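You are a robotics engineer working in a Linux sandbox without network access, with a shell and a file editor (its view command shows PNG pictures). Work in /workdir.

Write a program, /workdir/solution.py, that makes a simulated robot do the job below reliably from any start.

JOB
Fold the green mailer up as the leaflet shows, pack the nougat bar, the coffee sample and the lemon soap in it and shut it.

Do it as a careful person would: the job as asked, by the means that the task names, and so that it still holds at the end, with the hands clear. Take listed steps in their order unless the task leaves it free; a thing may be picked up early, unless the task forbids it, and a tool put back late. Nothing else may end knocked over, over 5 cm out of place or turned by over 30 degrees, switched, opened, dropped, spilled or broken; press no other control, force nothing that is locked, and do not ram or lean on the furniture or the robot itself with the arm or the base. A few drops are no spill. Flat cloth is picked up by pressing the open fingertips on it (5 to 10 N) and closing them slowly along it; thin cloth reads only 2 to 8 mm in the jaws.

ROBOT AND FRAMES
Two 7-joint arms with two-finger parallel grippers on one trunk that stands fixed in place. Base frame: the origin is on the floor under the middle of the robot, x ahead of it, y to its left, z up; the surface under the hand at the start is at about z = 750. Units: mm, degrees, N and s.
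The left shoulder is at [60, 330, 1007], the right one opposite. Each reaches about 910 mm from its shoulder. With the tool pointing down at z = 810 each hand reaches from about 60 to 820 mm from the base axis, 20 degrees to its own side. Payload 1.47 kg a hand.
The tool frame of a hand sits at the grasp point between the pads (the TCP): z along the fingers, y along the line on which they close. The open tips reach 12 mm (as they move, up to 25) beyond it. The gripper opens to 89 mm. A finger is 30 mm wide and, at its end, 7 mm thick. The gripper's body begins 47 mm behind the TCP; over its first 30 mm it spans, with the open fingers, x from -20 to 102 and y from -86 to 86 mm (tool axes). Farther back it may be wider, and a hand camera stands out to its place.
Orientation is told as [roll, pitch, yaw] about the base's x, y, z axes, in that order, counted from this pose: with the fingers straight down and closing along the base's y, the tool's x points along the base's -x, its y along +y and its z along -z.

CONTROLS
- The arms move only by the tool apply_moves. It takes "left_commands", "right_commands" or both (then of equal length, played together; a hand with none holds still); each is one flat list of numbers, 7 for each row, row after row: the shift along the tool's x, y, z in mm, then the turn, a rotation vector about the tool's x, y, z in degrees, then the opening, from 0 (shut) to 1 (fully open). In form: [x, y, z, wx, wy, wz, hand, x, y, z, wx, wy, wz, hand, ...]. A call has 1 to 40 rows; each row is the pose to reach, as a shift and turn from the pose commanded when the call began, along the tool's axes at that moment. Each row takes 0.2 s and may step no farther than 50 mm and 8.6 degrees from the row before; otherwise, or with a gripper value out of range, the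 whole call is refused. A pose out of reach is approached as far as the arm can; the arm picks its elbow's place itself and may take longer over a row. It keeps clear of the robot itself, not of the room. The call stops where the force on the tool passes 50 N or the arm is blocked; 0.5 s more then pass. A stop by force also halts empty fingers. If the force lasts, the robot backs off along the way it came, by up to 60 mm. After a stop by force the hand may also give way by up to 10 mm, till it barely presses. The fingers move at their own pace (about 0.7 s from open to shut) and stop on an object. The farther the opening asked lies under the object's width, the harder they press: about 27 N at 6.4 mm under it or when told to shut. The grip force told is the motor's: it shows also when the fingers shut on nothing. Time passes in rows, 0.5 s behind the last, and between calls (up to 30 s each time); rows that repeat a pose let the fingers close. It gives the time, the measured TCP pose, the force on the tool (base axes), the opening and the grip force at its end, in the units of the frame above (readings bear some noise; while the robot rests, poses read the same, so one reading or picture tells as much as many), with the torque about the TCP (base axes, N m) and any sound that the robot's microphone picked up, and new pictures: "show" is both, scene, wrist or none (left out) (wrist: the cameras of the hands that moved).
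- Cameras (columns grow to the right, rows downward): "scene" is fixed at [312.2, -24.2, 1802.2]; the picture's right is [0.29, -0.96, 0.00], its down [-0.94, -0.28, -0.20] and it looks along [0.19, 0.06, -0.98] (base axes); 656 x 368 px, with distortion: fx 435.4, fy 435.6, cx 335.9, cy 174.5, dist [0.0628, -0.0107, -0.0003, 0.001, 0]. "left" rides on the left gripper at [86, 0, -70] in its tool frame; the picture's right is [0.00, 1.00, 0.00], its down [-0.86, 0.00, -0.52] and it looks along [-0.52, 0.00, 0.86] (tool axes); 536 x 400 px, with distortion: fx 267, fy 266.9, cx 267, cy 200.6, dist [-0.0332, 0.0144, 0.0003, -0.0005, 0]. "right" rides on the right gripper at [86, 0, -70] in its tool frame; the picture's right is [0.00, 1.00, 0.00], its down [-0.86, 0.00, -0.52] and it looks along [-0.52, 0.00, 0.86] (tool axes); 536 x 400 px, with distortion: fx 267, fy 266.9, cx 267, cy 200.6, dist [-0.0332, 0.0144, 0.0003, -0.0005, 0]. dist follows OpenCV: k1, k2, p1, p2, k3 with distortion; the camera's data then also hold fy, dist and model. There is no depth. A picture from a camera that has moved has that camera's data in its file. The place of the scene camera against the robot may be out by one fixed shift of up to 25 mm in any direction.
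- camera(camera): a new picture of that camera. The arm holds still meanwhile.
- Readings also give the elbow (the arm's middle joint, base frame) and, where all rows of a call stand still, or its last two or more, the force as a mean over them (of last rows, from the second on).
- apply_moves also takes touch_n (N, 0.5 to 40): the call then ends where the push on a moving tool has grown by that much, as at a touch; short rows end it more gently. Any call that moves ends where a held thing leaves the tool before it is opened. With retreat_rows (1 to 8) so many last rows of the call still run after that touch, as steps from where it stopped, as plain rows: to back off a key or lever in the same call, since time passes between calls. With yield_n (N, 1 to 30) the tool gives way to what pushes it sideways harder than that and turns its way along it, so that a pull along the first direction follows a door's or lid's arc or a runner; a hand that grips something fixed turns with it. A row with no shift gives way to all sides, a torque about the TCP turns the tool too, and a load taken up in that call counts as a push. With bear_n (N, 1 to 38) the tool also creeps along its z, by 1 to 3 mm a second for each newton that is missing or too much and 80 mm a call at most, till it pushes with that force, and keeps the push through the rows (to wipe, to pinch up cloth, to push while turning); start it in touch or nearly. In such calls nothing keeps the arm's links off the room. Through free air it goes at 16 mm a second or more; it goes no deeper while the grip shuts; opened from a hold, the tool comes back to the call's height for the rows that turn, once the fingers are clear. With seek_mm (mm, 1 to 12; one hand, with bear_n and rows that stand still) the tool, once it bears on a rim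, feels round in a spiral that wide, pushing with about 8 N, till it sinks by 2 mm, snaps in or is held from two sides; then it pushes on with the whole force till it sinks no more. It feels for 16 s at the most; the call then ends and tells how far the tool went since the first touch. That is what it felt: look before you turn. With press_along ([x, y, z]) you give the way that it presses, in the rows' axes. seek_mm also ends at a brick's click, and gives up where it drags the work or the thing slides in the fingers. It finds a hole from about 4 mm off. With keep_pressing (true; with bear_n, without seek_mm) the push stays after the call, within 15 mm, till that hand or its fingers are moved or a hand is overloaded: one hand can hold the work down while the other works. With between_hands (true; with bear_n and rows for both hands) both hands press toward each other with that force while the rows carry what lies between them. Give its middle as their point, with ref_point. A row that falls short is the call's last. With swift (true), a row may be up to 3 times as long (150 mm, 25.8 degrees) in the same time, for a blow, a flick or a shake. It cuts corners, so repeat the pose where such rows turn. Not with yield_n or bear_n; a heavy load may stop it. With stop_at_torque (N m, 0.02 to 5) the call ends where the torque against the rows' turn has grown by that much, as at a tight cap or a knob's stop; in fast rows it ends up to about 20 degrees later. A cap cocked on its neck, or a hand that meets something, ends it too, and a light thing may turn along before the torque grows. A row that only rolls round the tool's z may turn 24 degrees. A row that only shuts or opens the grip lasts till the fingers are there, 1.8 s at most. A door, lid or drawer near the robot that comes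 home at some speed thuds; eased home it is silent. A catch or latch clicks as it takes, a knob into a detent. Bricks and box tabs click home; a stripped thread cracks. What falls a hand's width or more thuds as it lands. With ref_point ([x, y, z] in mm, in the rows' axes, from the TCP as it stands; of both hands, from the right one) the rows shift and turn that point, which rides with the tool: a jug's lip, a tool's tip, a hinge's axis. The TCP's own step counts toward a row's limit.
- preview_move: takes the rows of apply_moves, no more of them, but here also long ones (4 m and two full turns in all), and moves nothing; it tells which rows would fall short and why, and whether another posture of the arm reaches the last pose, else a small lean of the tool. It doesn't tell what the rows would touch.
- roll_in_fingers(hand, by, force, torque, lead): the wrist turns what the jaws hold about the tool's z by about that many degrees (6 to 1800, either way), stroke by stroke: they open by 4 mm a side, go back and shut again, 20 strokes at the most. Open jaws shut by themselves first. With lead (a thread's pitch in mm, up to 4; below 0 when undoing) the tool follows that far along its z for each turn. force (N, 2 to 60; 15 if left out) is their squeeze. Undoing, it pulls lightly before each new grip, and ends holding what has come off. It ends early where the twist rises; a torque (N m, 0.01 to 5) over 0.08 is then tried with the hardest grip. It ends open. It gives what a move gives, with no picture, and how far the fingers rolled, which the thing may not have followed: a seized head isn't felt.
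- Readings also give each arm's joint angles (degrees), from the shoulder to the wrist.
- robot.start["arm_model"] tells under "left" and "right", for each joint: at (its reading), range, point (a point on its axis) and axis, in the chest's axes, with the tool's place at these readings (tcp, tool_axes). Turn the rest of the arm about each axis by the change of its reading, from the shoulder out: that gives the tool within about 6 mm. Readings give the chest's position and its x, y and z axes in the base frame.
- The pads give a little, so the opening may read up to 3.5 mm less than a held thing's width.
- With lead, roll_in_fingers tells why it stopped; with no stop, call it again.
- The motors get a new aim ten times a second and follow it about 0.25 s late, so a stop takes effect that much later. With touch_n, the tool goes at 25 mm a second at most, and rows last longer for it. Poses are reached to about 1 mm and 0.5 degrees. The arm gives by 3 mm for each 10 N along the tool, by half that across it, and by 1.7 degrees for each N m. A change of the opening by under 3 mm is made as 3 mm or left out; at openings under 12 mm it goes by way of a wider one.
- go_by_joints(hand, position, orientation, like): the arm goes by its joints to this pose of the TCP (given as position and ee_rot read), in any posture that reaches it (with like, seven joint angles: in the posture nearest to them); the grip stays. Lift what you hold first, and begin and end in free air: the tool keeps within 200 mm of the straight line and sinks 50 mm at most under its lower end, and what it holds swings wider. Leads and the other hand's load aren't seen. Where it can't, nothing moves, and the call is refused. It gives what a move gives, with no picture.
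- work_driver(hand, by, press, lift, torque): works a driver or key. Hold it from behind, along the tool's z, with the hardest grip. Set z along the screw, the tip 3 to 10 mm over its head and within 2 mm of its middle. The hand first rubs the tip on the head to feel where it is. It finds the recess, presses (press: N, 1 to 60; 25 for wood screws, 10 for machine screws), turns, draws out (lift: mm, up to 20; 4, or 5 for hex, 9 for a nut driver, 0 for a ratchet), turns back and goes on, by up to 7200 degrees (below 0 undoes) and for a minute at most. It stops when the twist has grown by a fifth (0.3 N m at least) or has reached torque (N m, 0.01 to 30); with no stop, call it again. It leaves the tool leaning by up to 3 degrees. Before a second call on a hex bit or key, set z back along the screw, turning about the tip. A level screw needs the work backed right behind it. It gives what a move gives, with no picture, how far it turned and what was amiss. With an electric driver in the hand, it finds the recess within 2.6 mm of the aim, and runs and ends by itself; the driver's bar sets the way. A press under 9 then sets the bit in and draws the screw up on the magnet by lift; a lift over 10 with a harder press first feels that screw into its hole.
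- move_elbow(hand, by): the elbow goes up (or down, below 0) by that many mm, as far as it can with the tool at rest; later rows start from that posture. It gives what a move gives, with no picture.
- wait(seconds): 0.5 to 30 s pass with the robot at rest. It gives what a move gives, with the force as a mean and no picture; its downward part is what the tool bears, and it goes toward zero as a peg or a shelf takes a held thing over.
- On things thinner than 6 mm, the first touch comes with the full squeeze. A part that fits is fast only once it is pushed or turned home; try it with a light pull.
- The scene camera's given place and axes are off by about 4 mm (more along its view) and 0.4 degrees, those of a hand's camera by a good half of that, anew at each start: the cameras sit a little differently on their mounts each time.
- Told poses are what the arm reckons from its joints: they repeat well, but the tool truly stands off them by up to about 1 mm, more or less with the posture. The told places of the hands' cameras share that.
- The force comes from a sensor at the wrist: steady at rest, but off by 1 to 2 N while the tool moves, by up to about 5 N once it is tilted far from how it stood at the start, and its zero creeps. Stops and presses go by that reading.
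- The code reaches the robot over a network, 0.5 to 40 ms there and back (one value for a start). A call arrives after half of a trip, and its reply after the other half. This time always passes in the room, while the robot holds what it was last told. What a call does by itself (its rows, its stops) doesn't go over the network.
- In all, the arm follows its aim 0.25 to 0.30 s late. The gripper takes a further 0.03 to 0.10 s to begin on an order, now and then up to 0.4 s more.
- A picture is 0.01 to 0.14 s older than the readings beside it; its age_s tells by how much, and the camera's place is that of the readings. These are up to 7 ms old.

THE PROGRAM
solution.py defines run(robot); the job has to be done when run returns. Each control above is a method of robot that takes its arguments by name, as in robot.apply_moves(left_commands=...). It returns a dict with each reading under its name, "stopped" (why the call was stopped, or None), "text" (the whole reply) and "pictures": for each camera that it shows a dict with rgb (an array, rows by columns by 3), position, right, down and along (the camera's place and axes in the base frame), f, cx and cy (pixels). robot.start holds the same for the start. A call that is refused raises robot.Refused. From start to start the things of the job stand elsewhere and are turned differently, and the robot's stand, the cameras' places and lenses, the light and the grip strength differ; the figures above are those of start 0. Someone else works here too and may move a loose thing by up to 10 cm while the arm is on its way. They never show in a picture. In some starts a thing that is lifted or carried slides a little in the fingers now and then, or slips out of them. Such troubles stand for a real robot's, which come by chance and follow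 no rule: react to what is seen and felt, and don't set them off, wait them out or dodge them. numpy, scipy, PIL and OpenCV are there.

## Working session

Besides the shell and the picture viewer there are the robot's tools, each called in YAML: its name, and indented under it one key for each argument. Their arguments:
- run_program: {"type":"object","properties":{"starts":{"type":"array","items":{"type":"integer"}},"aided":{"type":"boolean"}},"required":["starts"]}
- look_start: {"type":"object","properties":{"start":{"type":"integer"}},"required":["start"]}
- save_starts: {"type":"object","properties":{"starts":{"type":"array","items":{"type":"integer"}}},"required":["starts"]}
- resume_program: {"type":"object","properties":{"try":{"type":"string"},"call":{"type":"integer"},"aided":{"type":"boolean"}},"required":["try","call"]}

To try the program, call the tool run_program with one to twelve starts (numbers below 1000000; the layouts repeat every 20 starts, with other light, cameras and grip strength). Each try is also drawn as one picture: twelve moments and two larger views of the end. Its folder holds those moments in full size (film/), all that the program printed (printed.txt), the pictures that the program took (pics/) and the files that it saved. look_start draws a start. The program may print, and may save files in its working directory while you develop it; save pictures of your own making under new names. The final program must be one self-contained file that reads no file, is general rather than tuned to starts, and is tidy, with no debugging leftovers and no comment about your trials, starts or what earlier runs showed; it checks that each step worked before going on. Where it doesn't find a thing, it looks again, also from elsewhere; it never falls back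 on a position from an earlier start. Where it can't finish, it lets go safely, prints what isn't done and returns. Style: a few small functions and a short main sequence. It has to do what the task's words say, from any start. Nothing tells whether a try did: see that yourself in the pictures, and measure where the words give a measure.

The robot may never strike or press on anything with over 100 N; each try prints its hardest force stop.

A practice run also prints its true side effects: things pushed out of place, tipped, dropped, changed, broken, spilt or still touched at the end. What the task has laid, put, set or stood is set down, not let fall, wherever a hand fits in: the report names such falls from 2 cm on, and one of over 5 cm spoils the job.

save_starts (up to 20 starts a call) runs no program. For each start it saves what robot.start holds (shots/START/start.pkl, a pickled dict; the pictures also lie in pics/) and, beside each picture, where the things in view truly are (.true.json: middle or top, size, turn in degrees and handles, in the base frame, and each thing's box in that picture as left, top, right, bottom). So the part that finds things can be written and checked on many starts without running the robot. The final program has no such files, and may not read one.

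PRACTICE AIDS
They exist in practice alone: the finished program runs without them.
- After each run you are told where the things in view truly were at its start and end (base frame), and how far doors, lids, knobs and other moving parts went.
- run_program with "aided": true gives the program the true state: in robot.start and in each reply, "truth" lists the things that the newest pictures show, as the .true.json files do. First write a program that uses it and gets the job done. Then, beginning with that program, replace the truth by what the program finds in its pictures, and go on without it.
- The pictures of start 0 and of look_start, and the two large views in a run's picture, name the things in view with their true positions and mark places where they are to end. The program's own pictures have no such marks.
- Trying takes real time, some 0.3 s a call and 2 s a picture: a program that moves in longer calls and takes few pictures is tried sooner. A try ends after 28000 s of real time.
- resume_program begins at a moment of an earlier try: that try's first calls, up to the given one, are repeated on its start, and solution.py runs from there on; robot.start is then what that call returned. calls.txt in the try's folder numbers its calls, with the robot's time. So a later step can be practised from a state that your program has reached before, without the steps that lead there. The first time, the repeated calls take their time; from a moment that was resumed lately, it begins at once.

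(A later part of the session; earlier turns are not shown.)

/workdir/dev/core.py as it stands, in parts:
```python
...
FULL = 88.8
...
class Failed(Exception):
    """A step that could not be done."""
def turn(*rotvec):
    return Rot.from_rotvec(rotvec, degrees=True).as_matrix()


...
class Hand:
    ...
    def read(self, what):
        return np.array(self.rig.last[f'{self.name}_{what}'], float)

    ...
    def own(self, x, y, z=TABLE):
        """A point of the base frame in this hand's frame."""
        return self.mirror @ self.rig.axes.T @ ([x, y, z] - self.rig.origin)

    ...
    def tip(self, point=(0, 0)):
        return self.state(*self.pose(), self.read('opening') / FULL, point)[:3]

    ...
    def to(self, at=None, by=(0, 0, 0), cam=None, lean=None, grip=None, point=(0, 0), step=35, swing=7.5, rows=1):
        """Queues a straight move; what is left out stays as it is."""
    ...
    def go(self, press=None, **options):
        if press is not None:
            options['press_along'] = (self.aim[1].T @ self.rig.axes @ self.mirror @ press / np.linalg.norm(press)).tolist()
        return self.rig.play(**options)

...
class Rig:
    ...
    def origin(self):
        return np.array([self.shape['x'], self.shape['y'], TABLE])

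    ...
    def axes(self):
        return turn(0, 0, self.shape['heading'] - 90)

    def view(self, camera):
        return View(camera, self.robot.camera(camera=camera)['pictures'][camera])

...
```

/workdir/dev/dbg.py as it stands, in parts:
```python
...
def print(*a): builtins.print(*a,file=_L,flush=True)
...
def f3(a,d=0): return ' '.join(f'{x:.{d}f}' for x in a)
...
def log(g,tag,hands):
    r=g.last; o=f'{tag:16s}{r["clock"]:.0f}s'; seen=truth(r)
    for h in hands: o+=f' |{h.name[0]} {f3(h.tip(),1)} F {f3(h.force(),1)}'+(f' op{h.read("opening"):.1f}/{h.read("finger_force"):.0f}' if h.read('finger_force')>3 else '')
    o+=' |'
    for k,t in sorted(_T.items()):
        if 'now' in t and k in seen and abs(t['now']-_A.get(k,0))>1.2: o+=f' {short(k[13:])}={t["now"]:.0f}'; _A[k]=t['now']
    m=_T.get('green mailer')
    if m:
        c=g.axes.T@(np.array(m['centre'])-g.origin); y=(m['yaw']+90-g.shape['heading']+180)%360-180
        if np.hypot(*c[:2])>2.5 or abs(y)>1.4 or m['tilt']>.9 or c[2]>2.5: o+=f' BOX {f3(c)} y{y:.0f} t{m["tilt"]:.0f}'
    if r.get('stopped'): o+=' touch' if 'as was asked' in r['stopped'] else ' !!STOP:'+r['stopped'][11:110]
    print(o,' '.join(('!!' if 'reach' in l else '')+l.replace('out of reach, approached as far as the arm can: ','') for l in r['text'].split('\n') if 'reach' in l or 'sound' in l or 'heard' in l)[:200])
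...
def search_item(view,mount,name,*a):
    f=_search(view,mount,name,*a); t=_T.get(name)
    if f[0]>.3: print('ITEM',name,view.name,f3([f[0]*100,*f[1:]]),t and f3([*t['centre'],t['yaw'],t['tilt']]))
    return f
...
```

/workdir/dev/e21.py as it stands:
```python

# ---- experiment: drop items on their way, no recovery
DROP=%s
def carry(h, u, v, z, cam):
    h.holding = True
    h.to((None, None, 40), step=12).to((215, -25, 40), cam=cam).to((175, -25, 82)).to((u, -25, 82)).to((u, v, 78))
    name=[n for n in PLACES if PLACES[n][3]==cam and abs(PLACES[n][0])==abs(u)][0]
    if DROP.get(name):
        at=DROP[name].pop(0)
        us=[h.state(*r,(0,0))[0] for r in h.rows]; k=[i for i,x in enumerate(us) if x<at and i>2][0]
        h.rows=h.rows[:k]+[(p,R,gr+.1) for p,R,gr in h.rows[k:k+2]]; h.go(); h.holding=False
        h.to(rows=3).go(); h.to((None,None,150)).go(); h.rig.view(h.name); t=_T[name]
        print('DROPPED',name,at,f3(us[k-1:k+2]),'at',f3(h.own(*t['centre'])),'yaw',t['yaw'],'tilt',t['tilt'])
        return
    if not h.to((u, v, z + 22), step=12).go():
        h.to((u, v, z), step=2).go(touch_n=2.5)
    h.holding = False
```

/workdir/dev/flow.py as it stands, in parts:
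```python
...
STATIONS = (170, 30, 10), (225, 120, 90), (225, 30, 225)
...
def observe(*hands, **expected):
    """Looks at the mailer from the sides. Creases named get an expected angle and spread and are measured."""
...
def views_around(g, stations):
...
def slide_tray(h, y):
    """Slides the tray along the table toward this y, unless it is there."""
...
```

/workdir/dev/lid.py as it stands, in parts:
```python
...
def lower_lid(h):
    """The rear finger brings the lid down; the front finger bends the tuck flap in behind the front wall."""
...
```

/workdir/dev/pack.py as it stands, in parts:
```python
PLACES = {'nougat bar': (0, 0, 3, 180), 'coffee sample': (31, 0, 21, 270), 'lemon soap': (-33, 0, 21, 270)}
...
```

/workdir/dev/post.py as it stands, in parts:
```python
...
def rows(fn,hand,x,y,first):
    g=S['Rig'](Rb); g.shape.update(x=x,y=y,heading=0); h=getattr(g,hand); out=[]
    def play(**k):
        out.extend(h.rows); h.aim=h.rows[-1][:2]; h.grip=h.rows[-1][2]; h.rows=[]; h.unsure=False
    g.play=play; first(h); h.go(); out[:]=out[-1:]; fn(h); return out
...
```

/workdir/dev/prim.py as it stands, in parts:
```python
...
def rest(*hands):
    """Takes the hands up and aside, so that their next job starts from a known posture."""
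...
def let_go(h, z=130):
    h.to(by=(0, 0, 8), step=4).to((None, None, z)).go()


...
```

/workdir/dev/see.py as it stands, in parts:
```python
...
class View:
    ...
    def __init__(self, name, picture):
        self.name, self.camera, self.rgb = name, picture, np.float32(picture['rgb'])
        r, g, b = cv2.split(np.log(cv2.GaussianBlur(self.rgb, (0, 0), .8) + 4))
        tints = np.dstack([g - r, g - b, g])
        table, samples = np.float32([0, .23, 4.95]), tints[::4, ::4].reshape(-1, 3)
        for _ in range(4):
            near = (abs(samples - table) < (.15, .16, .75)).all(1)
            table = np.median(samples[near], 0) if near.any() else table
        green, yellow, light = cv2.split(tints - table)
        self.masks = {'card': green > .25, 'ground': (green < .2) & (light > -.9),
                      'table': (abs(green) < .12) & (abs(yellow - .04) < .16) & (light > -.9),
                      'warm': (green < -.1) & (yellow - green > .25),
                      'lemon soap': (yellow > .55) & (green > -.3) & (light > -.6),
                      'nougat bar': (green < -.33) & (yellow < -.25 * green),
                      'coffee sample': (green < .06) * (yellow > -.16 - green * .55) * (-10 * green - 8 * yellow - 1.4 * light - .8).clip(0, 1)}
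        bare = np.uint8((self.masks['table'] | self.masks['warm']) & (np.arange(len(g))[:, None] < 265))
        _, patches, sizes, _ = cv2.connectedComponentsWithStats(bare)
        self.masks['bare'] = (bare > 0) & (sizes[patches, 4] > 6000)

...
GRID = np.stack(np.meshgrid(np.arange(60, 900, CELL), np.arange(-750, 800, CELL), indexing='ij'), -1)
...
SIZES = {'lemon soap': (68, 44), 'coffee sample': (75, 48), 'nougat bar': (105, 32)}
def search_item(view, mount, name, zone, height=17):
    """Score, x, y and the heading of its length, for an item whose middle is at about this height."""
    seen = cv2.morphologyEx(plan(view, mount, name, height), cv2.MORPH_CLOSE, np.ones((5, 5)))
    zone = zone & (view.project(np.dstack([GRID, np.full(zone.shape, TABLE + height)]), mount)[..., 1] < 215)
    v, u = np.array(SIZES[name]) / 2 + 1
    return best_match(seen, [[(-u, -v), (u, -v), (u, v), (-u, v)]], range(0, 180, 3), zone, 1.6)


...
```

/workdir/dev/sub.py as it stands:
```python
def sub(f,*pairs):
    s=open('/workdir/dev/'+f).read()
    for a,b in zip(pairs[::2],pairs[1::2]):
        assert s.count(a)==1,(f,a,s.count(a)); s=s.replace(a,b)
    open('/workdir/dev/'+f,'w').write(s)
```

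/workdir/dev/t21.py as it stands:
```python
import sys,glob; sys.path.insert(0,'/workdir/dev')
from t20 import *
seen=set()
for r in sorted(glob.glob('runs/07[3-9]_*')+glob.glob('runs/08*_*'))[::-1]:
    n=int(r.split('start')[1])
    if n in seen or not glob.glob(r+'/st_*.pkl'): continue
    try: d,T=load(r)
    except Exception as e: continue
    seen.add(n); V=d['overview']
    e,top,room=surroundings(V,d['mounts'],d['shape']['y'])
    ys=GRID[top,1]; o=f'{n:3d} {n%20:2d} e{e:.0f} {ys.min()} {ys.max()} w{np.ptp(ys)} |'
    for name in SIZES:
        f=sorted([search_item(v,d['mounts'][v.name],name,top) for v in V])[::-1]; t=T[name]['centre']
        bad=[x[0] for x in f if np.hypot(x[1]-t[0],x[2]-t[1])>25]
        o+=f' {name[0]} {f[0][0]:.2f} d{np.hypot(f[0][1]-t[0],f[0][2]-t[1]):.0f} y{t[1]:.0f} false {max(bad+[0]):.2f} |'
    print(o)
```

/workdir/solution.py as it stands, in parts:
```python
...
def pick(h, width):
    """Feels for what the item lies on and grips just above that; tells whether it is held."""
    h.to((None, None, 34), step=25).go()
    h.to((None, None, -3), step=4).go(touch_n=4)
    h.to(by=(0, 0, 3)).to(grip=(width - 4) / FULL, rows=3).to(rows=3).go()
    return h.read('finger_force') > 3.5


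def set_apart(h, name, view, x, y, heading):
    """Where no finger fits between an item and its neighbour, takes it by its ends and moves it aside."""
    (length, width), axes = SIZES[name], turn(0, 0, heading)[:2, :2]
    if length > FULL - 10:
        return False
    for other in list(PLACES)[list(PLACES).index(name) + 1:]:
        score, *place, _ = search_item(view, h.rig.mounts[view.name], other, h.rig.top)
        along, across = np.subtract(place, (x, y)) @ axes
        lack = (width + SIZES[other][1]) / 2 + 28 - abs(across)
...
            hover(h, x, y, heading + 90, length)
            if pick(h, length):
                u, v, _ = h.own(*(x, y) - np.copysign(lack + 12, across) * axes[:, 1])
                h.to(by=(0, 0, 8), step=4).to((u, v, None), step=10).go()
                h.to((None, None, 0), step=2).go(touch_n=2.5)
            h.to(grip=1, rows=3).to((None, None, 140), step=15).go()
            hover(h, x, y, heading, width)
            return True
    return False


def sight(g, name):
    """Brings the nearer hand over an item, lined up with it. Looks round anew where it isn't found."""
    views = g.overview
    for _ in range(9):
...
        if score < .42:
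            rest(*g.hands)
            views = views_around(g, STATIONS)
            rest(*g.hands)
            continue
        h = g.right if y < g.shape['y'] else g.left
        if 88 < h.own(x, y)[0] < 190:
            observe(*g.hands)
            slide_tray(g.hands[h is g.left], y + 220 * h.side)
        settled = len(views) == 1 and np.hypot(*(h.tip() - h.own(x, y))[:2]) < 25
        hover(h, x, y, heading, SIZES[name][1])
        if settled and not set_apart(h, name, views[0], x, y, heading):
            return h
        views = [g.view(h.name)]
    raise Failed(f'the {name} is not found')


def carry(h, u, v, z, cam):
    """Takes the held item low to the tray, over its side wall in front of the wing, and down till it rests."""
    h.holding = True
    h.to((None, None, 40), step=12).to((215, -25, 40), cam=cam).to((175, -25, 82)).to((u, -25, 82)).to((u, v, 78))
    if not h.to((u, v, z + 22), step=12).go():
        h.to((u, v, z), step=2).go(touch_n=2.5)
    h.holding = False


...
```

View /workdir/v/a.png

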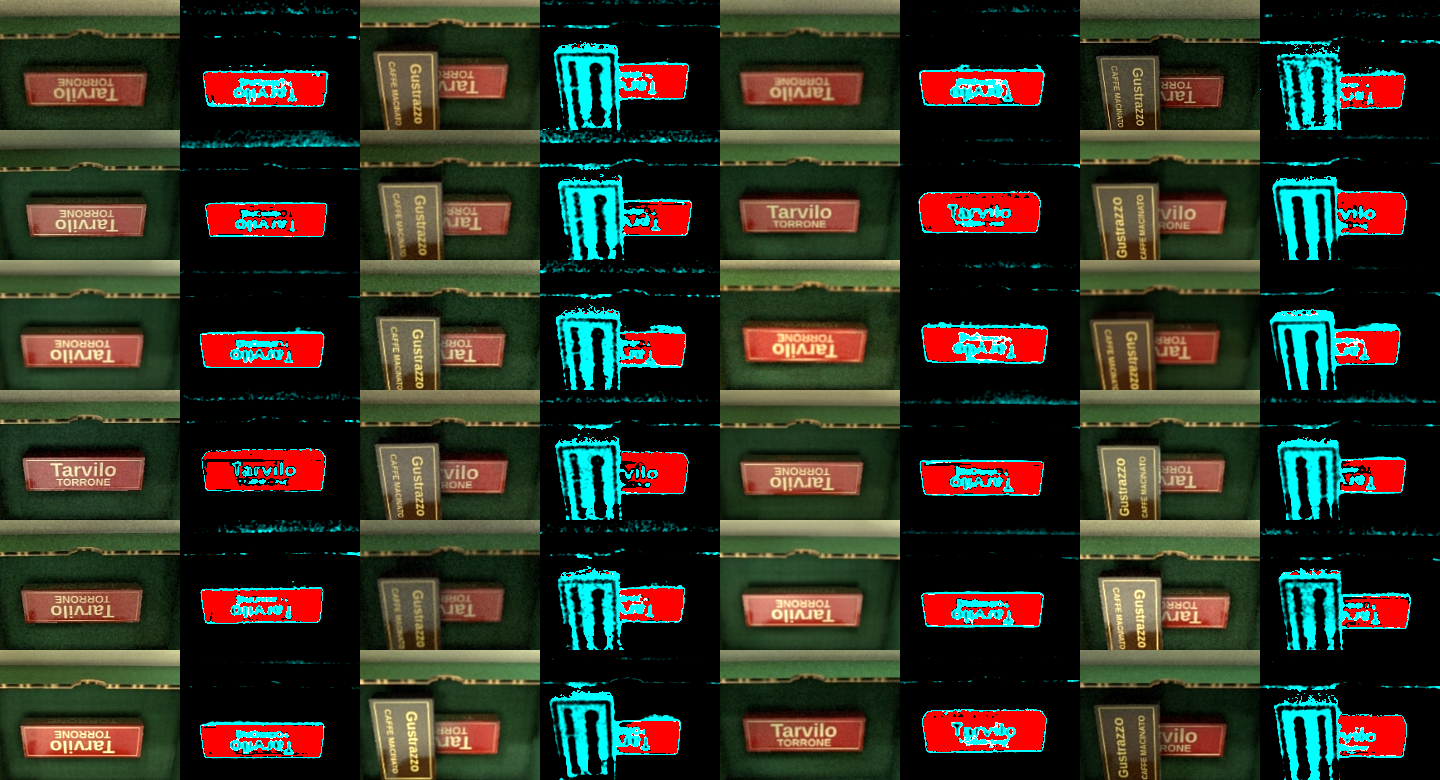

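```bash
cd /workdir/dev; python3 - <<'E'
from sub import sub
sub('see.py','''        self.masks = {'card': green''','''        red = np.uint8((green < -.33) & (yellow < -.25 * green))
        wrapper = cv2.dilate(cv2.morphologyEx(cv2.medianBlur(red, 3), cv2.MORPH_CLOSE, np.ones((11, 11))), np.ones((5, 5)))
        brown = (green < .06) * (yellow > -.16 - green * .55) * (-10 * green - 8 * yellow - 1.4 * light - .8).clip(0, 1)
        self.masks = {'card': green''',
'''                      'nougat bar': (green < -.33) & (yellow < -.25 * green),
                      'coffee sample': (green < .06) * (yellow > -.16 - green * .55) * (-10 * green - 8 * yellow - 1.4 * light - .8).clip(0, 1)}''',
'''                      'nougat bar': red, 'coffee sample': brown * (1 - wrapper)}''')
E
./F; cd ..; python3 dev/t23.py | cut -c1-13,34-54 | paste - -; python3 dev/t21.py | cut -d'|' -f1,3 | cut -c1-4,29- | paste - -
```

```text
078_start15   c: 0.02  0.73  0.67 	078_start2    c: 0.02  0.60  0.60 
078_start3    c: 0.02  0.62  0.49 	079_start20   c: 0.02  0.64  0.55 
079_start24   c: 0.02  0.64  0.53 	079_start25   c: 0.06  0.67  0.72 
079_start26   c: 0.02  0.70  0.61 	080_start21   c: 0.03  0.70  0.60 
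080_start27   c: 0.03  0.61  0.55 	080_start30   c: 0.02  0.67  0.49 
080_start31   c: 0.03  0.69  0.63 	080_start33   c: 0.01  0.70  0.63 
080_start37   c: 0.04  0.80  0.58 	080_start38   c: 0.05  0.70  0.64 
083_start41   c: 0.02  0.69  0.54 	083_start48   c: 0.02  0.67  0.73 
083_start53   c: 0.03  0.59  0.48 	085_start105  c: 0.02  0.79  0.50 
085_start107  c: 0.04  0.66  0.49 	085_start108  c: 0.02  0.65  0.62 
108  c 0.80 d261 y-220 false 0.80 	107  c 0.69 d3 y-419 false 0.20 
105  c 0.75 d2 y-319 false 0.19 	 55  c 0.74 d3 y-307 false 0.20 
 53  c 0.74 d2 y-133 false 0.21 	 48  c 0.74 d2 y-290 false 0.20 
 41  c 0.58 d1 y-328 false 0.31 	 39  c 0.57 d27 y-393 false 0.57 
 38  c 0.81 d2 y-224 false 0.25 	 37  c 0.77 d1 y-224 false 0.27 
 36  c 0.83 d1 y-289 false 0.22 	 34  c 0.74 d1 y-349 false 0.28 
 33  c 0.72 d5 y-133 false 0.25 	 32  c 0.81 d2 y-209 false 0.20 
 31  c 0.78 d1 y-163 false 0.30 	 30  c 0.75 d2 y-406 false 0.22 
 27  c 0.58 d2 y-419 false 0.20 	 21  c 0.81 d1 y-328 false 0.19 
 29  c 0.71 d3 y-358 false 0.33 	 28  c 0.74 d2 y-290 false 0.19 
 26  c 0.71 d0 y-306 false 0.25 	 25  c 0.67 d4 y-318 false 0.20 
 24  c 0.72 d5 y-314 false 0.21 	 20  c 0.58 d5 y-264 false 0.31 
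  3  c 0.68 d2 y-242 false 0.37 	  2  c 0.67 d2 y-311 false 0.18 
 15  c 0.78 d2 y-307 false 0.19 	 13  c 0.70 d4 y-133 false 0.18 
  7  c 0.69 d3 y-419 false 0.18 	 17  c 0.81 d1 y-224 false 0.23 
```

```bash
cd /workdir; sed -i "s/print('DROPPED'/cv2.imwrite(f'drop_{name[0]}{at}.png',h.rig.view(h.name).rgb[...,::-1]); print('DROPPED'/; s/h.rig.view(h.name); t=_T/h.rig.view(h.name); h.rig.view('scene'); t=_T/" dev/e21.py; dev/D 085_start108 "{'nougat bar':[115],'coffee sample':[100],'lemon soap':[80]}"; cat > dev/Q <<'E'
#!/bin/bash
cd /workdir; r=$(ls -d runs/* | tail -1); grep "^==\|DROPPED\|^[a-z_]*: \|ITEM\|!!\|FAIL\|^DONE\|^NOTE" $r/log.txt | grep -v "^lower_lid.*left the\|^let_go.*left the" | cut -c1-130; tail -5 $r/printed.txt
E
chmod +x dev/Q
```

```text
(no output)
```

resume_program:
  try: "085_start108"
  call: 279
  aided: true

```text
start 108: the program ran to its end; ended at 1150 s after 215 calls; force stops 0; side effects: none; picture: runs/087_start108/film.png
truly, at the start (base frame, mm): green mailer middle [415.0, 31.0, 751.0], turned -76.0 degrees; nougat bar middle [558.0, 364.0, 767.0], turned 176.0 degrees; green mailer inside top [419.0, 32.0, 753.0], turned -76.0 degrees; coffee sample middle [626.0, -290.0, 767.0], turned 152.0 degrees; lemon soap middle [589.0, -374.0, 767.0], turned 161.0 degrees; green mailer left outer wall middle [386.0, 150.0, 751.0], turned to -0.0 degrees (shut 90.0, open 0.0); green mailer left front ear middle [303.0, 123.0, 751.0], turned to -0.0 degrees (shut 90.0, open 0.0); green mailer left wall top middle [378.0, 181.0, 751.0], turned to 0.0 degrees (shut 90.0, open 0.0); green mailer front wall middle [330.0, 10.0, 751.0], turned to 0.0 degrees (shut 90.0, open 0.0); green mailer left back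 ear middle [471.0, 165.0, 751.0], turned to 0.0 degrees (shut 90.0, open 0.0); green mailer left inner wall middle [370.0, 212.0, 751.0], turned to 0.0 degrees (shut 90.0, open 0.0); green mailer back wall middle [501.0, 52.0, 751.0], turned to -0.0 degrees (shut 90.0, open 0.0); green mailer right inner wall middle [460.0, -150.0, 751.0], turned to 0.0 degrees (shut 90.0, open 0.0); green mailer right wall top middle [453.0, -119.0, 751.0], turned to 0.0 degrees (shut 90.0, open 0.0); green mailer right outer wall middle [445.0, -88.0, 751.0], turned to -0.0 degrees (shut 90.0, open 0.0); green mailer right front ear middle [359.0, -103.0, 751.0], turned to -0.0 degrees (shut 90.0, open 0.0)
truly, at the end (base frame, mm): green mailer left wall top middle [401.0, 91.0, 810.0], turned to 83.5 degrees (shut 90.0, open 0.0); green mailer right wall top middle [400.0, -90.0, 810.0], turned to 86.9 degrees (shut 90.0, open 0.0); green mailer right outer wall middle [400.0, -93.0, 781.0], turned to 89.5 degrees (shut 90.0, open 0.0); green mailer left outer wall middle [401.0, 94.0, 781.0], turned to 89.6 degrees (shut 90.0, open 0.0); green mailer right lid wing middle [400.0, -79.0, 788.0], turned to 96.6 degrees (shut 90.0, open 0.0); green mailer left lid wing middle [401.0, 80.0, 788.0], turned to 96.6 degrees (shut 90.0, open 0.0); green mailer left inner wall middle [401.0, 87.0, 782.0], turned to 95.7 degrees (shut 90.0, open 0.0); green mailer right inner wall middle [400.0, -86.0, 781.0], turned to 92.4 degrees (shut 90.0, open 0.0); left sample board middle [560.0, 364.0, 754.0], turned 173.0 degrees; right sample board middle [609.0, -331.0, 754.0], turned 156.0 degrees; green mailer lid middle [401.0, 0.0, 809.0], turned to 89.4 degrees (shut 90.0, open 0.0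); green mailer back wall middle [459.0, 0.0, 781.0], turned to 91.1 degrees (shut 90.0, open 0.0); green mailer tuck flap middle [344.0, 1.0, 783.0], turned to 90.2 degrees (shut 90.0, open 0.0); green mailer front wall middle [341.0, 1.0, 780.0], turned to 89.2 degrees (shut 90.0, open 0.0)
truly, parts that move: green mailer left outer wall turns from 90 (shut) to 0 (open) degrees: -0 at the start, -0 to 90.4 on the way, 89.6 at the end; green mailer left front ear turns from 90 (shut) to 0 (open) degrees: -0 at the start, -0 to 90 on the way, 89.5 at the end; green mailer left wall top turns from 90 (shut) to 0 (open) degrees: 0 at the start, 0 to 86.5 on the way, 83.5 at the end; green mailer front wall turns from 90 (shut) to 0 (open) degrees: 0 at the start, 0 to 89.8 on the way, 89.2 at the end; green mailer left back ear turns from 90 (shut) to 0 (open) degrees: 0 at the start, 0 to 90 on the way, 89.5 at the end; green mailer left inner wall turns from 90 (shut) to 0 (open) degrees: 0 at the start, 0 to 95.7 on the way, 95.7 at the end; green mailer back wall turns from 90 (shut) to 0 (open) degrees: -0 at the start, -0 to 91.3 on the way, 91.1 at the end; green mailer right inner wall turns from 90 (shut) to 0 (open) degrees: 0 at the start, 0 to 92.4 on the way, 92.4 at the end
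[ WARN:0@23.381] global loadsave.cpp:1063 imwrite_ Unsupported depth image for selected encoder is fallbacked to CV_8U.
```

```bash
cd /workdir; dev/Q
```

```text
== 9 pack 699.6 nougat bar
ITEM nougat bar left 92 558 363 177 558 364 767 176 0
ITEM nougat bar left 52 537 366 177 558 364 767 176 0
ITEM nougat bar left 87 555 363 174 558 364 767 176 0
carry           723s |l 336.5 118.7 39.7 F 0.5 -0.1 -0.2 | lfe=90 !!STOP:row 6 (left hand): the held thing left the tool; the comm
DROPPED nougat bar 115 140 105 70 at 365 158 17 yaw 174.0 tilt 0
pack: the nougat bar is not in the tray
ITEM nougat bar left 92 558 363 177 559 363 767 174 0
ITEM nougat bar left 52 537 366 177 559 363 767 174 0
ITEM nougat bar left 86 555 363 171 559 363 767 174 0
carry           756s |l 293.1 68.4 40.5 F 0.3 -0.0 -0.5 | bw=90 !!STOP:row 9 (left hand): the held thing left the tool; the comman
pack: the nougat bar is not in the tray
ITEM nougat bar left 92 558 363 177 503 314 767 149 0
ITEM nougat bar left 52 537 366 177 503 314 767 149 0
ITEM nougat bar left 83 498 312 150 503 314 767 149 0
ITEM nougat bar left 92 501 315 147 503 314 767 149 0
ITEM nougat bar left 96 402 -3 90 399 -2 762 90 0
== 10 pack 802.2 coffee sample
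ITEM coffee sample right 80 624 -291 150 626 -290 767 152 0
ITEM coffee sample right 84 624 -291 156 626 -290 767 152 0
ITEM lemon soap right 79 591 -378 162 589 -374 767 161 0
DROPPED coffee sample 100 117 89 60 at 119 -26 25 yaw -6.0 tilt 54
pack: the coffee sample is not in the tray
ITEM coffee sample right 80 624 -291 150 374 -121 775 -6 54
ITEM coffee sample right 79 372 -117 174 374 -121 775 -6 54
ITEM coffee sample right 64 381 -120 171 374 -121 775 -6 54
ITEM coffee sample right 58 378 -120 171 374 -121 775 -6 54
ITEM coffee sample right 85 375 -123 0 373 -124 759 0 0
ITEM coffee sample right 70 402 66 0 402 70 780 -180 0
== 11 pack 974.1 lemon soap
ITEM lemon soap right 81 588 -375 162 590 -374 767 161 0
ITEM lemon soap right 84 585 -372 159 590 -374 767 161 0
carry           1001s |r 439.4 157.3 39.4 F 0.9 1.5 -0.9 | !!STOP:row 7 (right hand): the held thing left the tool; the commanded 
DROPPED lemon soap 80 106 71 36 at 458 178 17 yaw 168.0 tilt 0
pack: the lemon soap is not in the tray
ITEM lemon soap right 81 588 -375 162 578 -356 767 168 0
ITEM lemon soap right 88 576 -354 168 578 -356 767 168 0
ITEM lemon soap right 87 402 135 177 395 135 780 0 0
== 12 shut 1050.7
DONE 1150.5
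[ WARN:0@23.381] global loadsave.cpp:1063 imwrite_ Unsupported depth image for selected encoder is fallbacked to CV_8U.
```

```bash
cd /workdir/dev; cat > e21.py <<'E'

# ---- experiment: drop items on their way
DROP=%s
_carry=carry
def carry(h, u, v, z, cam):
    name=[n for n in PLACES if PLACES[n][3]==cam and abs(PLACES[n][0])==abs(u)][0]
    if not DROP.get(name) or abs(h.tip()[0])<90: return _carry(h,u,v,z,cam)
    h.holding = True
    if h.to((None, None, 40), step=12).to((215, -25, 40), cam=cam).to((175, -25, 82)).go(): return
    at=DROP[name].pop(0); h.holding=False
    h.to((at+70,-25,82)).to((at,-25,82),step=35.01); k=len(h.rows); h.to((max(u,at-70),-25,82),step=35.01,rows=2)
    h.rows=h.rows[:k]+[(p,R,gr+.1) for p,R,gr in h.rows[k:]]; h.go()
    h.to(rows=3).go(); h.to((None,None,150)).go(); h.rig.view(h.name); h.rig.view('scene'); t=_T[name]
    print('DROPPED',name,at,'at',f3(h.own(*t['centre'])),'yaw',t['yaw'],'tilt',t['tilt'])
E
./D 085_start108 "{'nougat bar':[85],'coffee sample':[70],'lemon soap':[60]}"
```

```text
(no output)
```

resume_program:
  try: "085_start108"
  call: 279
  aided: true

```text
start 108: the program ran to its end; ended at 932 s after 134 calls; force stops 0; side effects: nougat bar was let fall 3 cm into its place; picture: runs/088_start108/film.png
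truly, at the start (base frame, mm): green mailer middle [415.0, 31.0, 751.0], turned -76.0 degrees; nougat bar middle [558.0, 364.0, 767.0], turned 176.0 degrees; green mailer inside top [419.0, 32.0, 753.0], turned -76.0 degrees; coffee sample middle [626.0, -290.0, 767.0], turned 152.0 degrees; lemon soap middle [589.0, -374.0, 767.0], turned 161.0 degrees; green mailer left outer wall middle [386.0, 150.0, 751.0], turned to -0.0 degrees (shut 90.0, open 0.0); green mailer left front ear middle [303.0, 123.0, 751.0], turned to -0.0 degrees (shut 90.0, open 0.0); green mailer left wall top middle [378.0, 181.0, 751.0], turned to 0.0 degrees (shut 90.0, open 0.0); green mailer front wall middle [330.0, 10.0, 751.0], turned to 0.0 degrees (shut 90.0, open 0.0); green mailer left back ear middle [471.0, 165.0, 751.0], turned to 0.0 degrees (shut 90.0, open 0.0); green mailer left inner wall middle [370.0, 212.0, 751.0], turned to 0.0 degrees (shut 90.0, open 0.0); green mailer back wall middle [501.0, 52.0, 751.0], turned to -0.0 degrees (shut 90.0, open 0.0); green mailer right inner wall middle [460.0, -150.0, 751.0], turned to 0.0 degrees (shut 90.0, open 0.0); green mailer right wall top middle [453.0, -119.0, 751.0], turned to 0.0 degrees (shut 90.0, open 0.0); green mailer right outer wall middle [445.0, -88.0, 751.0], turned to -0.0 degrees (shut 90.0, open 0.0); green mailer right front ear middle [359.0, -103.0, 751.0], turned to -0.0 degrees (shut 90.0, open 0.0)
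truly, at the end (base frame, mm): green mailer middle [401.0, -2.0, 751.0], turned -90.0 degrees; nougat bar middle [374.0, 109.0, 800.0], turned 90.0 degrees; green mailer inside top [405.0, -2.0, 753.0], turned -90.0 degrees; coffee sample middle [626.0, -290.0, 767.0], turned 152.0 degrees; lemon soap middle [589.0, -374.0, 767.0], turned 161.0 degrees; green mailer right lid wing middle [478.0, -81.0, 869.0], turned to 96.6 degrees (shut 90.0, open 0.0); green mailer left lid wing middle [478.0, 78.0, 869.0], turned to 96.6 degrees (shut 90.0, open 0.0); green mailer right wall top middle [401.0, -92.0, 810.0], turned to 87.4 degrees (shut 90.0, open 0.0); green mailer left wall top middle [401.0, 89.0, 810.0], turned to 86.4 degrees (shut 90.0, open 0.0); green mailer tuck flap middle [517.0, -1.0, 925.0], turned to 62.8 degrees (shut 90.0, open 0.0); green mailer right outer wall middle [401.0, -95.0, 781.0], turned to 89.5 degrees (shut 90.0, open 0.0); green mailer right back ear middle [434.0, -92.0, 779.0], turned to 89.5 degrees (shut 90.0, open 0.0); green mailer left outer wall middle [401.0, 92.0, 781.0], turned to 89.5 degrees (shut 90.0, open 0.0); green mailer right inner wall middle [401.0, -88.0, 781.0], turned to 91.9 degrees (shut 90.0, open 0.0); green mailer left inner wall middle [401.0, 85.0, 781.0], turned to 92.8 degrees (shut 90.0, open 0.0); left sample board middle [559.0, 364.0, 754.0], turned 173.0 degrees
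truly, parts that move: green mailer left outer wall turns from 90 (shut) to 0 (open) degrees: -0 at the start, -0 to 89.5 on the way, 89.5 at the end; green mailer left front ear turns from 90 (shut) to 0 (open) degrees: -0 at the start, -0 to 89.5 on the way, 89.5 at the end; green mailer left wall top turns from 90 (shut) to 0 (open) degrees: 0 at the start, 0 to 86.5 on the way, 86.4 at the end; green mailer front wall turns from 90 (shut) to 0 (open) degrees: 0 at the start, 0 to 89.8 on the way, 89.8 at the end; green mailer left back ear turns from 90 (shut) to 0 (open) degrees: 0 at the start, 0 to 89.5 on the way, 89.5 at the end; green mailer left inner wall turns from 90 (shut) to 0 (open) degrees: 0 at the start, 0 to 92.8 on the way, 92.8 at the end; green mailer back wall turns from 90 (shut) to 0 (open) degrees: -0 at the start, -0 to 89.6 on the way, 89.6 at the end; green mailer right inner wall turns from 90 (shut) to 0 (open) degrees: 0 at the start, 0 to 91.9 on the way, 91.9 at the end
```

```bash
cd /workdir; dev/Q
```

```text
== 9 pack 699.6 nougat bar
ITEM nougat bar left 92 558 363 177 558 364 767 176 0
ITEM nougat bar left 52 537 366 177 558 364 767 176 0
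ITEM nougat bar left 87 555 363 174 558 364 767 176 0
DROPPED nougat bar 85 at 111 -26 50 yaw 90.0 tilt 61
pack: the nougat bar is not in the tray
ITEM nougat bar left 92 558 363 177 374 109 800 90 61
ITEM nougat bar left 52 537 366 177 374 109 800 90 61
ITEM nougat bar left 66 360 78 75 374 109 800 90 61
ITEM nougat bar right 35 273 -294 3 374 109 800 90 61
ITEM nougat bar left 35 375 129 42 374 109 800 90 61
ITEM nougat bar left 53 372 132 6 374 109 800 90 61
pack: the mailer is not seen as expected
ITEM nougat bar left 92 558 363 177 374 109 800 90 61
ITEM nougat bar left 52 537 366 177 374 109 800 90 61
ITEM nougat bar left 61 360 75 75 374 109 800 90 61
ITEM nougat bar right 36 273 -294 3 374 109 800 90 61
ITEM nougat bar left 33 378 129 36 374 109 800 90 61
ITEM nougat bar left 50 378 135 6 374 109 800 90 61
pack: the mailer is not seen as expected
ITEM nougat bar left 92 558 363 177 374 109 800 90 61
ITEM nougat bar left 52 537 366 177 374 109 800 90 61
ITEM nougat bar left 66 360 78 75 374 109 800 90 61
ITEM nougat bar right 35 273 -294 3 374 109 800 90 61
ITEM nougat bar left 35 375 126 42 374 109 800 90 61
ITEM nougat bar left 52 372 132 6 374 109 800 90 61
pack: the mailer is not seen as expected
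FAILED the mailer is not seen as expected
```

```bash
cd /workdir/dev; cp pack.py pack_v1.txt; cat > pack.py <<'E'


PLACES = {'nougat bar': (0, 0, 3, 180), 'coffee sample': (31, 0, 21, 270), 'lemon soap': (-33, 0, 21, 270)}
INSIDE = np.array([85, 57])


def in_tray(place):
    return (abs(place[:2]) < INSIDE + 4).all()


def hover(h, x, y, heading, size):
    """Brings the open fingers over an item, one to each side of it; in the tray they keep off its walls and lid."""
    place, opening = h.own(x, y)[:2], min(FULL, size + 18)
    cam = (h.side * (heading - h.rig.shape['heading']) + 25) % 180 + 65
    if in_tray(place):
        cam = np.clip((cam - 135) % 180 + 135, 165, 285)
        room = (INSIDE - abs(turn(0, 0, cam)[:2, :2]) @ (17, opening / 2 + 8)).clip(0)
        place = place.clip(-room, room)
    h.to((None, None, max(h.tip()[2], 140))).to((*place, 140), cam=cam, lean=(0, 0), grip=opening / FULL).go()


def pick(h, size):
    """Feels for what the item lies on and grips just above that; tells whether it is held."""
    h.to((None, None, 70), step=25).go()
    h.to((None, None, -3), step=4).go(touch_n=4)
    h.to(by=(0, 0, 3)).to(grip=(size - 4) / FULL, rows=3).to(rows=3).go()
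    return h.read('finger_force') > 3.5


def set_apart(h, name, view, x, y, heading):
    """Where no finger fits between an item and its neighbour, takes it by its ends and moves it aside."""
    (length, width), axes = SIZES[name], turn(0, 0, heading)[:2, :2]
    for other in list(PLACES)[list(PLACES).index(name) + 1:]:
        score, *place, _ = search_item(view, h.rig.mounts[view.name], other, h.rig.top)
        along, across = np.subtract(place, (x, y)) @ axes
        lack = (width + SIZES[other][1]) / 2 + 28 - abs(across)
        if score > .42 and abs(along) < 55 and lack > 0:
            hover(h, x, y, heading + 90, length)
            if pick(h, length):
                u, v, _ = h.own(*(x, y) - np.copysign(lack + 12, across) * axes[:, 1])
                h.to(by=(0, 0, 8), step=4).to((u, v, None), step=10).go()
                h.to((None, None, 0), step=2).go(touch_n=2.5)
            h.to(grip=1, rows=3).to((None, None, 140), step=15).go()
            hover(h, x, y, heading, width)
            return True
    return False


def sight(g, name, views):
    """Lines the nearer hand up over an item, with room for the fingers; tells the hand and whether it spans the ends."""
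    length, width = SIZES[name]
    short = length < FULL - 10
    for _ in range(10):
        score, x, y, heading = max(search_item(v, g.mounts[v.name], name, g.top) for v in views)
        if score < .42:
            rest(*g.hands)
            views = views_around(g, STATIONS)
            rest(*g.hands)
            continue
        h, other = (g.right, g.left) if y < g.shape['y'] else g.hands
        place = h.own(x, y)
        if other.tip()[0] < 150:
            rest(other)
        if place[0] < 190 and not in_tray(place):
            observe(h, other)
            slide_tray(other, y + 220 * h.side)
        ends = short and in_tray(place) and place[0] > 50
        settled = len(views) == 1 and np.hypot(*(h.tip() - place)[:2]) < 25
        hover(h, x, y, heading + 90 * ends, length if ends else width)
        if settled and not (short and set_apart(h, name, views[0], x, y, heading)):
            return h, ends
        views = [g.view(h.name)]
    raise Failed(f'the {name} is not found')


def carry(h, u, v, z, cam):
    """Takes the held item low to the tray, over its side wall in front of the wing, and down till it rests."""
    h.holding, lane = True, -15 if cam < 225 else -3
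    if not in_tray(h.tip()):
        h.to((None, None, 40), step=12).to((215, lane, 40), cam=cam).to((175, lane, 82)).to((u, lane, 82))
    if not h.to((None, None, 78), step=12).to((u, v, 78), cam=cam).to((u, v, z + 22), step=12).go():
        h.to((u, v, z), step=2).go(touch_n=2.5)
    h.holding = False


def lies_well(g, name, view):
    """Whether this view into the tray shows the item at its place, clear of where the wings and the tuck flap go."""
    u, v, z, cam = PLACES[name]
    inside = (abs((GRID - g.origin[:2]) @ g.axes[:2, :2]) < INSIDE).all(2)
    score, x, y, heading = search_item(view, g.mounts[view.name], name, inside, z + 12)
    askew = (heading - g.shape['heading'] - cam) % 180 - 90
    return score > .4 and (abs(g.right.own(x, y)[:2] - (u, v)) < 14).all() and abs(askew) < 20


def pack(g, name):
    (u, v, z, cam), views = PLACES[name], g.overview
    rest(*g.hands)
    for _ in range(3):
        h, ends = sight(g, name, views)
        size = SIZES[name][not ends]
        if pick(h, size):
            carry(h, h.side * u, v, z, cam - 90 * ends)
        h.to(grip=max(h.grip, (size + 6) / FULL), rows=3).to((None, None, 90), step=15).to((None, None, 150)).go()
        if h.tip()[0] < 130:
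            h.to((None, -25, 150)).to((0, -20, 150), cam=270, grip=1).go()
        views = [g.view(h.name)]
        if lies_well(g, name, views[0]):
            return
        print(f'The {name} is not in its place yet.')
    raise Failed(f'the {name} is not packed')
E
python3 - <<'E'
from sub import sub
sub('see.py','''        bare = np.uint8((self.masks['table'] | self.masks['warm']) & (np.arange(len(g))[:, None] < 265))''',
'''        items = self.masks['lemon soap'] | (wrapper + brown > .5)
        bare = np.uint8((self.masks['table'] | self.masks['warm'] & ~items) & (np.arange(len(g))[:, None] < 265))''')
sub('e21.py','''    if h.to((None, None, 40), step=12).to((215, -25, 40), cam=cam).to((175, -25, 82)).go(): return''','''    lane=-15 if cam<225 else -3
    if h.to((None, None, 40), step=12).to((215, lane, 40), cam=cam).to((175, lane, 82)).go(): return''',
'h.to((at+70,-25,82)).to((at,-25,82),step=35.01); k=len(h.rows); h.to((max(u,at-70),-25,82)','h.to((at+70,lane,82)).to((at,lane,82),step=35.01); k=len(h.rows); h.to((max(u,at-70),lane,82)',
'''    name=[n for n in PLACES if PLACES[n][3]==cam and abs(PLACES[n][0])==abs(u)][0]''','''    name=[n for n in PLACES if abs(PLACES[n][0])==abs(u)][0]''')
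sub('dbg.py',"t and f3([*t['centre'],t['yaw'],t['tilt']]))","t and f3([*t['centre'],t['yaw'],t['tilt']]),*[f3(_G[0].right.own(*f[1:3])[:2])]*bool(_G))")
E
sed -i 's/\\|ITEM/\\|^The\\|ITEM/' Q
./D 085_start108 "{'nougat bar':[85,45],'coffee sample':[62],'lemon soap':[50]}"
```

```text
(no output)
```

resume_program:
  try: "085_start108"
  call: 279
  aided: true

```text
start 108: the program ran to its end; ended at 1728 s after 611 calls; force stops 0; side effects: nougat bar was let fall 3 cm into its place; picture: runs/089_start108/film.png
truly, at the start (base frame, mm): green mailer middle [415.0, 31.0, 751.0], turned -76.0 degrees; nougat bar middle [558.0, 364.0, 767.0], turned 176.0 degrees; green mailer inside top [419.0, 32.0, 753.0], turned -76.0 degrees; coffee sample middle [626.0, -290.0, 767.0], turned 152.0 degrees; lemon soap middle [589.0, -374.0, 767.0], turned 161.0 degrees; green mailer left outer wall middle [386.0, 150.0, 751.0], turned to -0.0 degrees (shut 90.0, open 0.0); green mailer left front ear middle [303.0, 123.0, 751.0], turned to -0.0 degrees (shut 90.0, open 0.0); green mailer left wall top middle [378.0, 181.0, 751.0], turned to 0.0 degrees (shut 90.0, open 0.0); green mailer front wall middle [330.0, 10.0, 751.0], turned to 0.0 degrees (shut 90.0, open 0.0); green mailer left back ear middle [471.0, 165.0, 751.0], turned to 0.0 degrees (shut 90.0, open 0.0); green mailer left inner wall middle [370.0, 212.0, 751.0], turned to 0.0 degrees (shut 90.0, open 0.0); green mailer back wall middle [501.0, 52.0, 751.0], turned to -0.0 degrees (shut 90.0, open 0.0); green mailer right inner wall middle [460.0, -150.0, 751.0], turned to 0.0 degrees (shut 90.0, open 0.0); green mailer right wall top middle [453.0, -119.0, 751.0], turned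 to 0.0 degrees (shut 90.0, open 0.0); green mailer right outer wall middle [445.0, -88.0, 751.0], turned to -0.0 degrees (shut 90.0, open 0.0); green mailer right front ear middle [359.0, -103.0, 751.0], turned to -0.0 degrees (shut 90.0, open 0.0)
truly, at the end (base frame, mm): green mailer middle [400.0, -107.0, 751.0], turned -90.0 degrees; nougat bar middle [385.0, -43.0, 799.0], turned 90.0 degrees; green mailer inside top [404.0, -107.0, 753.0], turned -90.0 degrees; lemon soap middle [589.0, -374.0, 767.0], turned 161.0 degrees; green mailer right lid wing middle [477.0, -187.0, 869.0], turned to 96.6 degrees (shut 90.0, open 0.0); green mailer tuck flap middle [515.0, -107.0, 925.0], turned to 62.8 degrees (shut 90.0, open 0.0); green mailer right wall top middle [400.0, -197.0, 810.0], turned to 85.6 degrees (shut 90.0, open 0.0); green mailer right outer wall middle [400.0, -201.0, 781.0], turned to 89.5 degrees (shut 90.0, open 0.0); green mailer right inner wall middle [400.0, -194.0, 782.0], turned to 93.7 degrees (shut 90.0, open 0.0); green mailer lid middle [493.0, -107.0, 856.0], turned to -35.5 degrees (shut 90.0, open 0.0); left sample board middle [559.0, 364.0, 754.0], turned 173.0 degrees; right sample board middle [608.0, -331.0, 754.0], turned 156.0 degrees; green mailer left lid wing middle [477.0, -27.0, 869.0], turned to 96.6 degrees (shut 90.0, open 0.0); green mailer back wall middle [459.0, -107.0, 781.0], turned to 89.6 degrees (shut 90.0, open 0.0); green mailer front wall middle [341.0, -107.0, 780.0], turned to 89.8 degrees (shut 90.0, open 0.0); green mailer left wall top middle [400.0, -17.0, 810.0], turned to 86.4 degrees (shut 90.0, open 0.0)
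truly, parts that move: green mailer left outer wall turns from 90 (shut) to 0 (open) degrees: -0 at the start, -0 to 89.5 on the way, 89.5 at the end; green mailer left front ear turns from 90 (shut) to 0 (open) degrees: -0 at the start, -0 to 89.5 on the way, 89.5 at the end; green mailer left wall top turns from 90 (shut) to 0 (open) degrees: 0 at the start, 0 to 86.5 on the way, 86.4 at the end; green mailer front wall turns from 90 (shut) to 0 (open) degrees: 0 at the start, 0 to 89.8 on the way, 89.8 at the end; green mailer left back ear turns from 90 (shut) to 0 (open) degrees: 0 at the start, 0 to 89.5 on the way, 89.5 at the end; green mailer left inner wall turns from 90 (shut) to 0 (open) degrees: 0 at the start, 0 to 92.8 on the way, 92.8 at the end; green mailer back wall turns from 90 (shut) to 0 (open) degrees: -0 at the start, -0 to 89.6 on the way, 89.6 at the end; green mailer right inner wall turns from 90 (shut) to 0 (open) degrees: 0 at the start, 0 to 93.7 on the way, 93.7 at the end
```

```bash
cd /workdir; dev/Q
```

```text
== 9 pack 699.6 nougat bar
ITEM nougat bar left 92 558 363 177 558 364 767 176 0 -365 157
ITEM nougat bar left 52 537 366 177 558 364 767 176 0 -368 136
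ITEM nougat bar left 87 555 363 174 558 364 767 176 0 -365 154
DROPPED nougat bar 85 at 66 -14 49 yaw 90.0 tilt 50
ITEM nougat bar left 42 399 72 72 386 64 799 90 50 -74 -1
The nougat bar is not in its place yet.
ITEM nougat bar left 41 399 75 72 386 64 799 90 50 -77 -1
ITEM nougat bar left 36 351 51 174 386 64 799 90 50 -53 -49
ITEM nougat bar right 36 273 -294 3 386 64 799 90 50 292 -127
ITEM nougat bar right 43 375 57 117 386 64 799 90 50 -59 -25
ITEM nougat bar left 55 378 105 93 386 64 799 90 50 -107 -22
hold_wall       793s |r 83.1 -4.7 36.0 F 1.4 1.4 1.4 op9.6/28 | riw=94 BOX -6 0 2 y0 t0 !!right hand row 15 (row 15: the arm would
ITEM nougat bar left 34 354 -54 174 385 -43 799 90 49 -53 -46
ITEM nougat bar left 34 348 -54 174 385 -43 799 90 49 -53 -52
ITEM nougat bar left 34 354 -54 174 385 -43 799 90 49 -53 -46
ITEM nougat bar right 35 375 -48 120 385 -43 799 90 49 -59 -25
ITEM nougat bar left 35 348 -54 174 385 -43 799 90 49 -53 -52
ITEM nougat bar right 32 378 -51 120 385 -43 799 90 49 -56 -22
ITEM nougat bar left 34 345 -54 174 385 -43 799 90 49 -53 -55
ITEM nougat bar right 35 375 -45 120 385 -43 799 90 49 -62 -25
ITEM nougat bar left 36 348 -54 174 385 -43 799 90 49 -53 -52
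pack: the nougat bar is not found
ITEM nougat bar left 92 558 363 177 385 -43 799 90 49 -470 158
ITEM nougat bar left 52 537 366 177 385 -43 799 90 49 -473 137
ITEM nougat bar left 34 354 -54 174 385 -43 799 90 49 -53 -46
ITEM nougat bar right 36 375 -48 120 385 -43 799 90 49 -59 -25
ITEM nougat bar left 34 354 -54 174 385 -43 799 90 49 -53 -46
ITEM nougat bar right 31 378 -54 120 385 -43 799 90 49 -53 -22
ITEM nougat bar left 34 351 -54 174 385 -43 799 90 49 -53 -49
ITEM nougat bar right 30 378 -54 120 385 -43 799 90 49 -53 -22
ITEM nougat bar left 34 351 -54 174 385 -43 799 90 49 -53 -49
ITEM nougat bar right 34 375 -48 120 385 -43 799 90 49 -59 -25
ITEM nougat bar left 34 354 -54 174 385 -43 799 90 49 -53 -46
ITEM nougat bar right 33 375 -45 120 385 -43 799 90 49 -62 -25
ITEM nougat bar left 35 351 -54 174 385 -43 799 90 49 -53 -49
ITEM nougat bar left 32 351 -54 174 385 -43 799 90 49 -53 -49
ITEM nougat bar left 35 351 -54 174 385 -43 799 90 49 -53 -49
ITEM nougat bar right 36 375 -51 117 385 -43 799 90 49 -56 -25
pack: the nougat bar is not found
ITEM nougat bar left 92 558 363 177 385 -43 799 90 49 -470 158
ITEM nougat bar left 52 537 366 177 385 -43 799 90 49 -473 137
ITEM nougat bar left 33 351 -54 174 385 -43 799 90 49 -53 -49
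ITEM nougat bar right 36 375 -45 120 385 -43 799 90 49 -62 -25
ITEM nougat bar left 33 351 -54 174 385 -43 799 90 49 -53 -49
ITEM nougat bar left 33 339 -57 6 385 -43 799 90 49 -50 -61
ITEM nougat bar left 34 351 -54 174 385 -43 799 90 49 -53 -49
ITEM nougat bar right 32 375 -45 120 385 -43 799 90 49 -62 -25
ITEM nougat bar left 35 348 -54 174 385 -43 799 90 49 -53 -52
ITEM nougat bar left 35 354 -57 6 385 -43 799 90 49 -50 -46
ITEM nougat bar left 35 354 -57 6 385 -43 799 90 49 -50 -46
ITEM nougat bar right 36 375 -48 120 385 -43 799 90 49 -59 -25
ITEM nougat bar left 35 354 -54 174 385 -43 799 90 49 -53 -46
pack: the nougat bar is not found
ITEM nougat bar left 92 558 363 177 385 -43 799 90 49 -470 158
ITEM nougat bar left 52 537 366 177 385 -43 799 90 49 -473 137
ITEM nougat bar left 33 351 -54 174 385 -43 799 90 49 -53 -49
ITEM nougat bar left 33 366 -54 162 385 -43 799 90 49 -53 -34
ITEM nougat bar left 34 351 -54 174 385 -43 799 90 49 -53 -49
ITEM nougat bar right 36 375 -48 117 385 -43 799 90 49 -59 -25
ITEM nougat bar left 36 348 -54 174 385 -43 799 90 49 -53 -52
ITEM nougat bar right 35 375 -48 117 385 -43 799 90 49 -59 -25
ITEM nougat bar left 32 348 -54 174 385 -43 799 90 49 -53 -52
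ITEM nougat bar right 31 375 -45 120 385 -43 799 90 49 -62 -25
ITEM nougat bar left 35 351 -54 174 385 -43 799 90 49 -53 -49
ITEM nougat bar right 32 378 -54 120 385 -43 799 90 49 -53 -22
ITEM nougat bar left 34 348 -54 174 385 -43 799 90 49 -53 -52
ITEM nougat bar right 35 375 -48 120 385 -43 799 90 49 -59 -25
ITEM nougat bar left 34 351 -54 174 385 -43 799 90 49 -53 -49
ITEM nougat bar right 32 375 -48 120 385 -43 799 90 49 -59 -25
pack: the nougat bar is not found
FAILED the nougat bar is not found
```

```bash
cd /workdir/dev; python3 - <<'E'
s=open('pack.py').read()
i=s.index('def sight'); j=s.index('def carry')
s=s[:i]+'''def look_in(h):
    h.to((None, -25, 150)).to((0, -20, 150), cam=270, grip=1).go()
    return h.rig.view(h.name)


def sight(g, name, views):
    """Lines the nearer hand up over an item, flat or leaning; tells the hand and whether it spans the item's ends."""
    length, width = SIZES[name]
    short = length < FULL - 10
    for _ in range(8):
        matches = [search_item(v, g.mounts[v.name], name, g.top, height) for v in views for height in (17, 45)]
        score, x, y, heading = max(matches, default=[0] * 4)
        if score < .42:
            rest(*g.hands)
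            views = views_around(g, STATIONS)
            rest(*g.hands)
            views.append(look_in(g.right))
            continue
        h, other = (g.right, g.left) if y < g.shape['y'] else g.hands
        if other.tip()[0] < 150:
            rest(other)
        place = h.own(x, y)
        ends = bool(short and in_tray(place) and place[0] > 50)
        settled = len(views) == 1 and np.hypot(*(h.tip() - place)[:2]) < 30
        hover(h, x, y, heading + 90 * ends, length if ends else width)
        if settled and not (short and set_apart(h, name, views[0], x, y, heading)):
            return h, ends
        views = [g.view(h.name)]
    raise Failed(f'the {name} is not found')


'''+s[j:]
i=s.index('        if h.tip()[0] < 130:')
s=s[:i]+'''        near = h.tip()[0] < 200
        if near and lies_well(g, name, look_in(h)):
            return
        print(f'The {name} is not in its place yet.')
        views = [] if near else [g.view(h.name)]
        if near:
            observe(*g.hands)
            slide_tray(h, g.shape['y'] + 100 * h.side)
    raise Failed(f'the {name} is not packed')
'''
open('pack.py','w').write(s)
E
sed -i 's/    if f\[0\]>.3: print/    if f[0]>.4: print/' dbg.py
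./D 085_start108 "{'nougat bar':[85,110],'coffee sample':[62],'lemon soap':[50]}"
```

```text
(no output)
```

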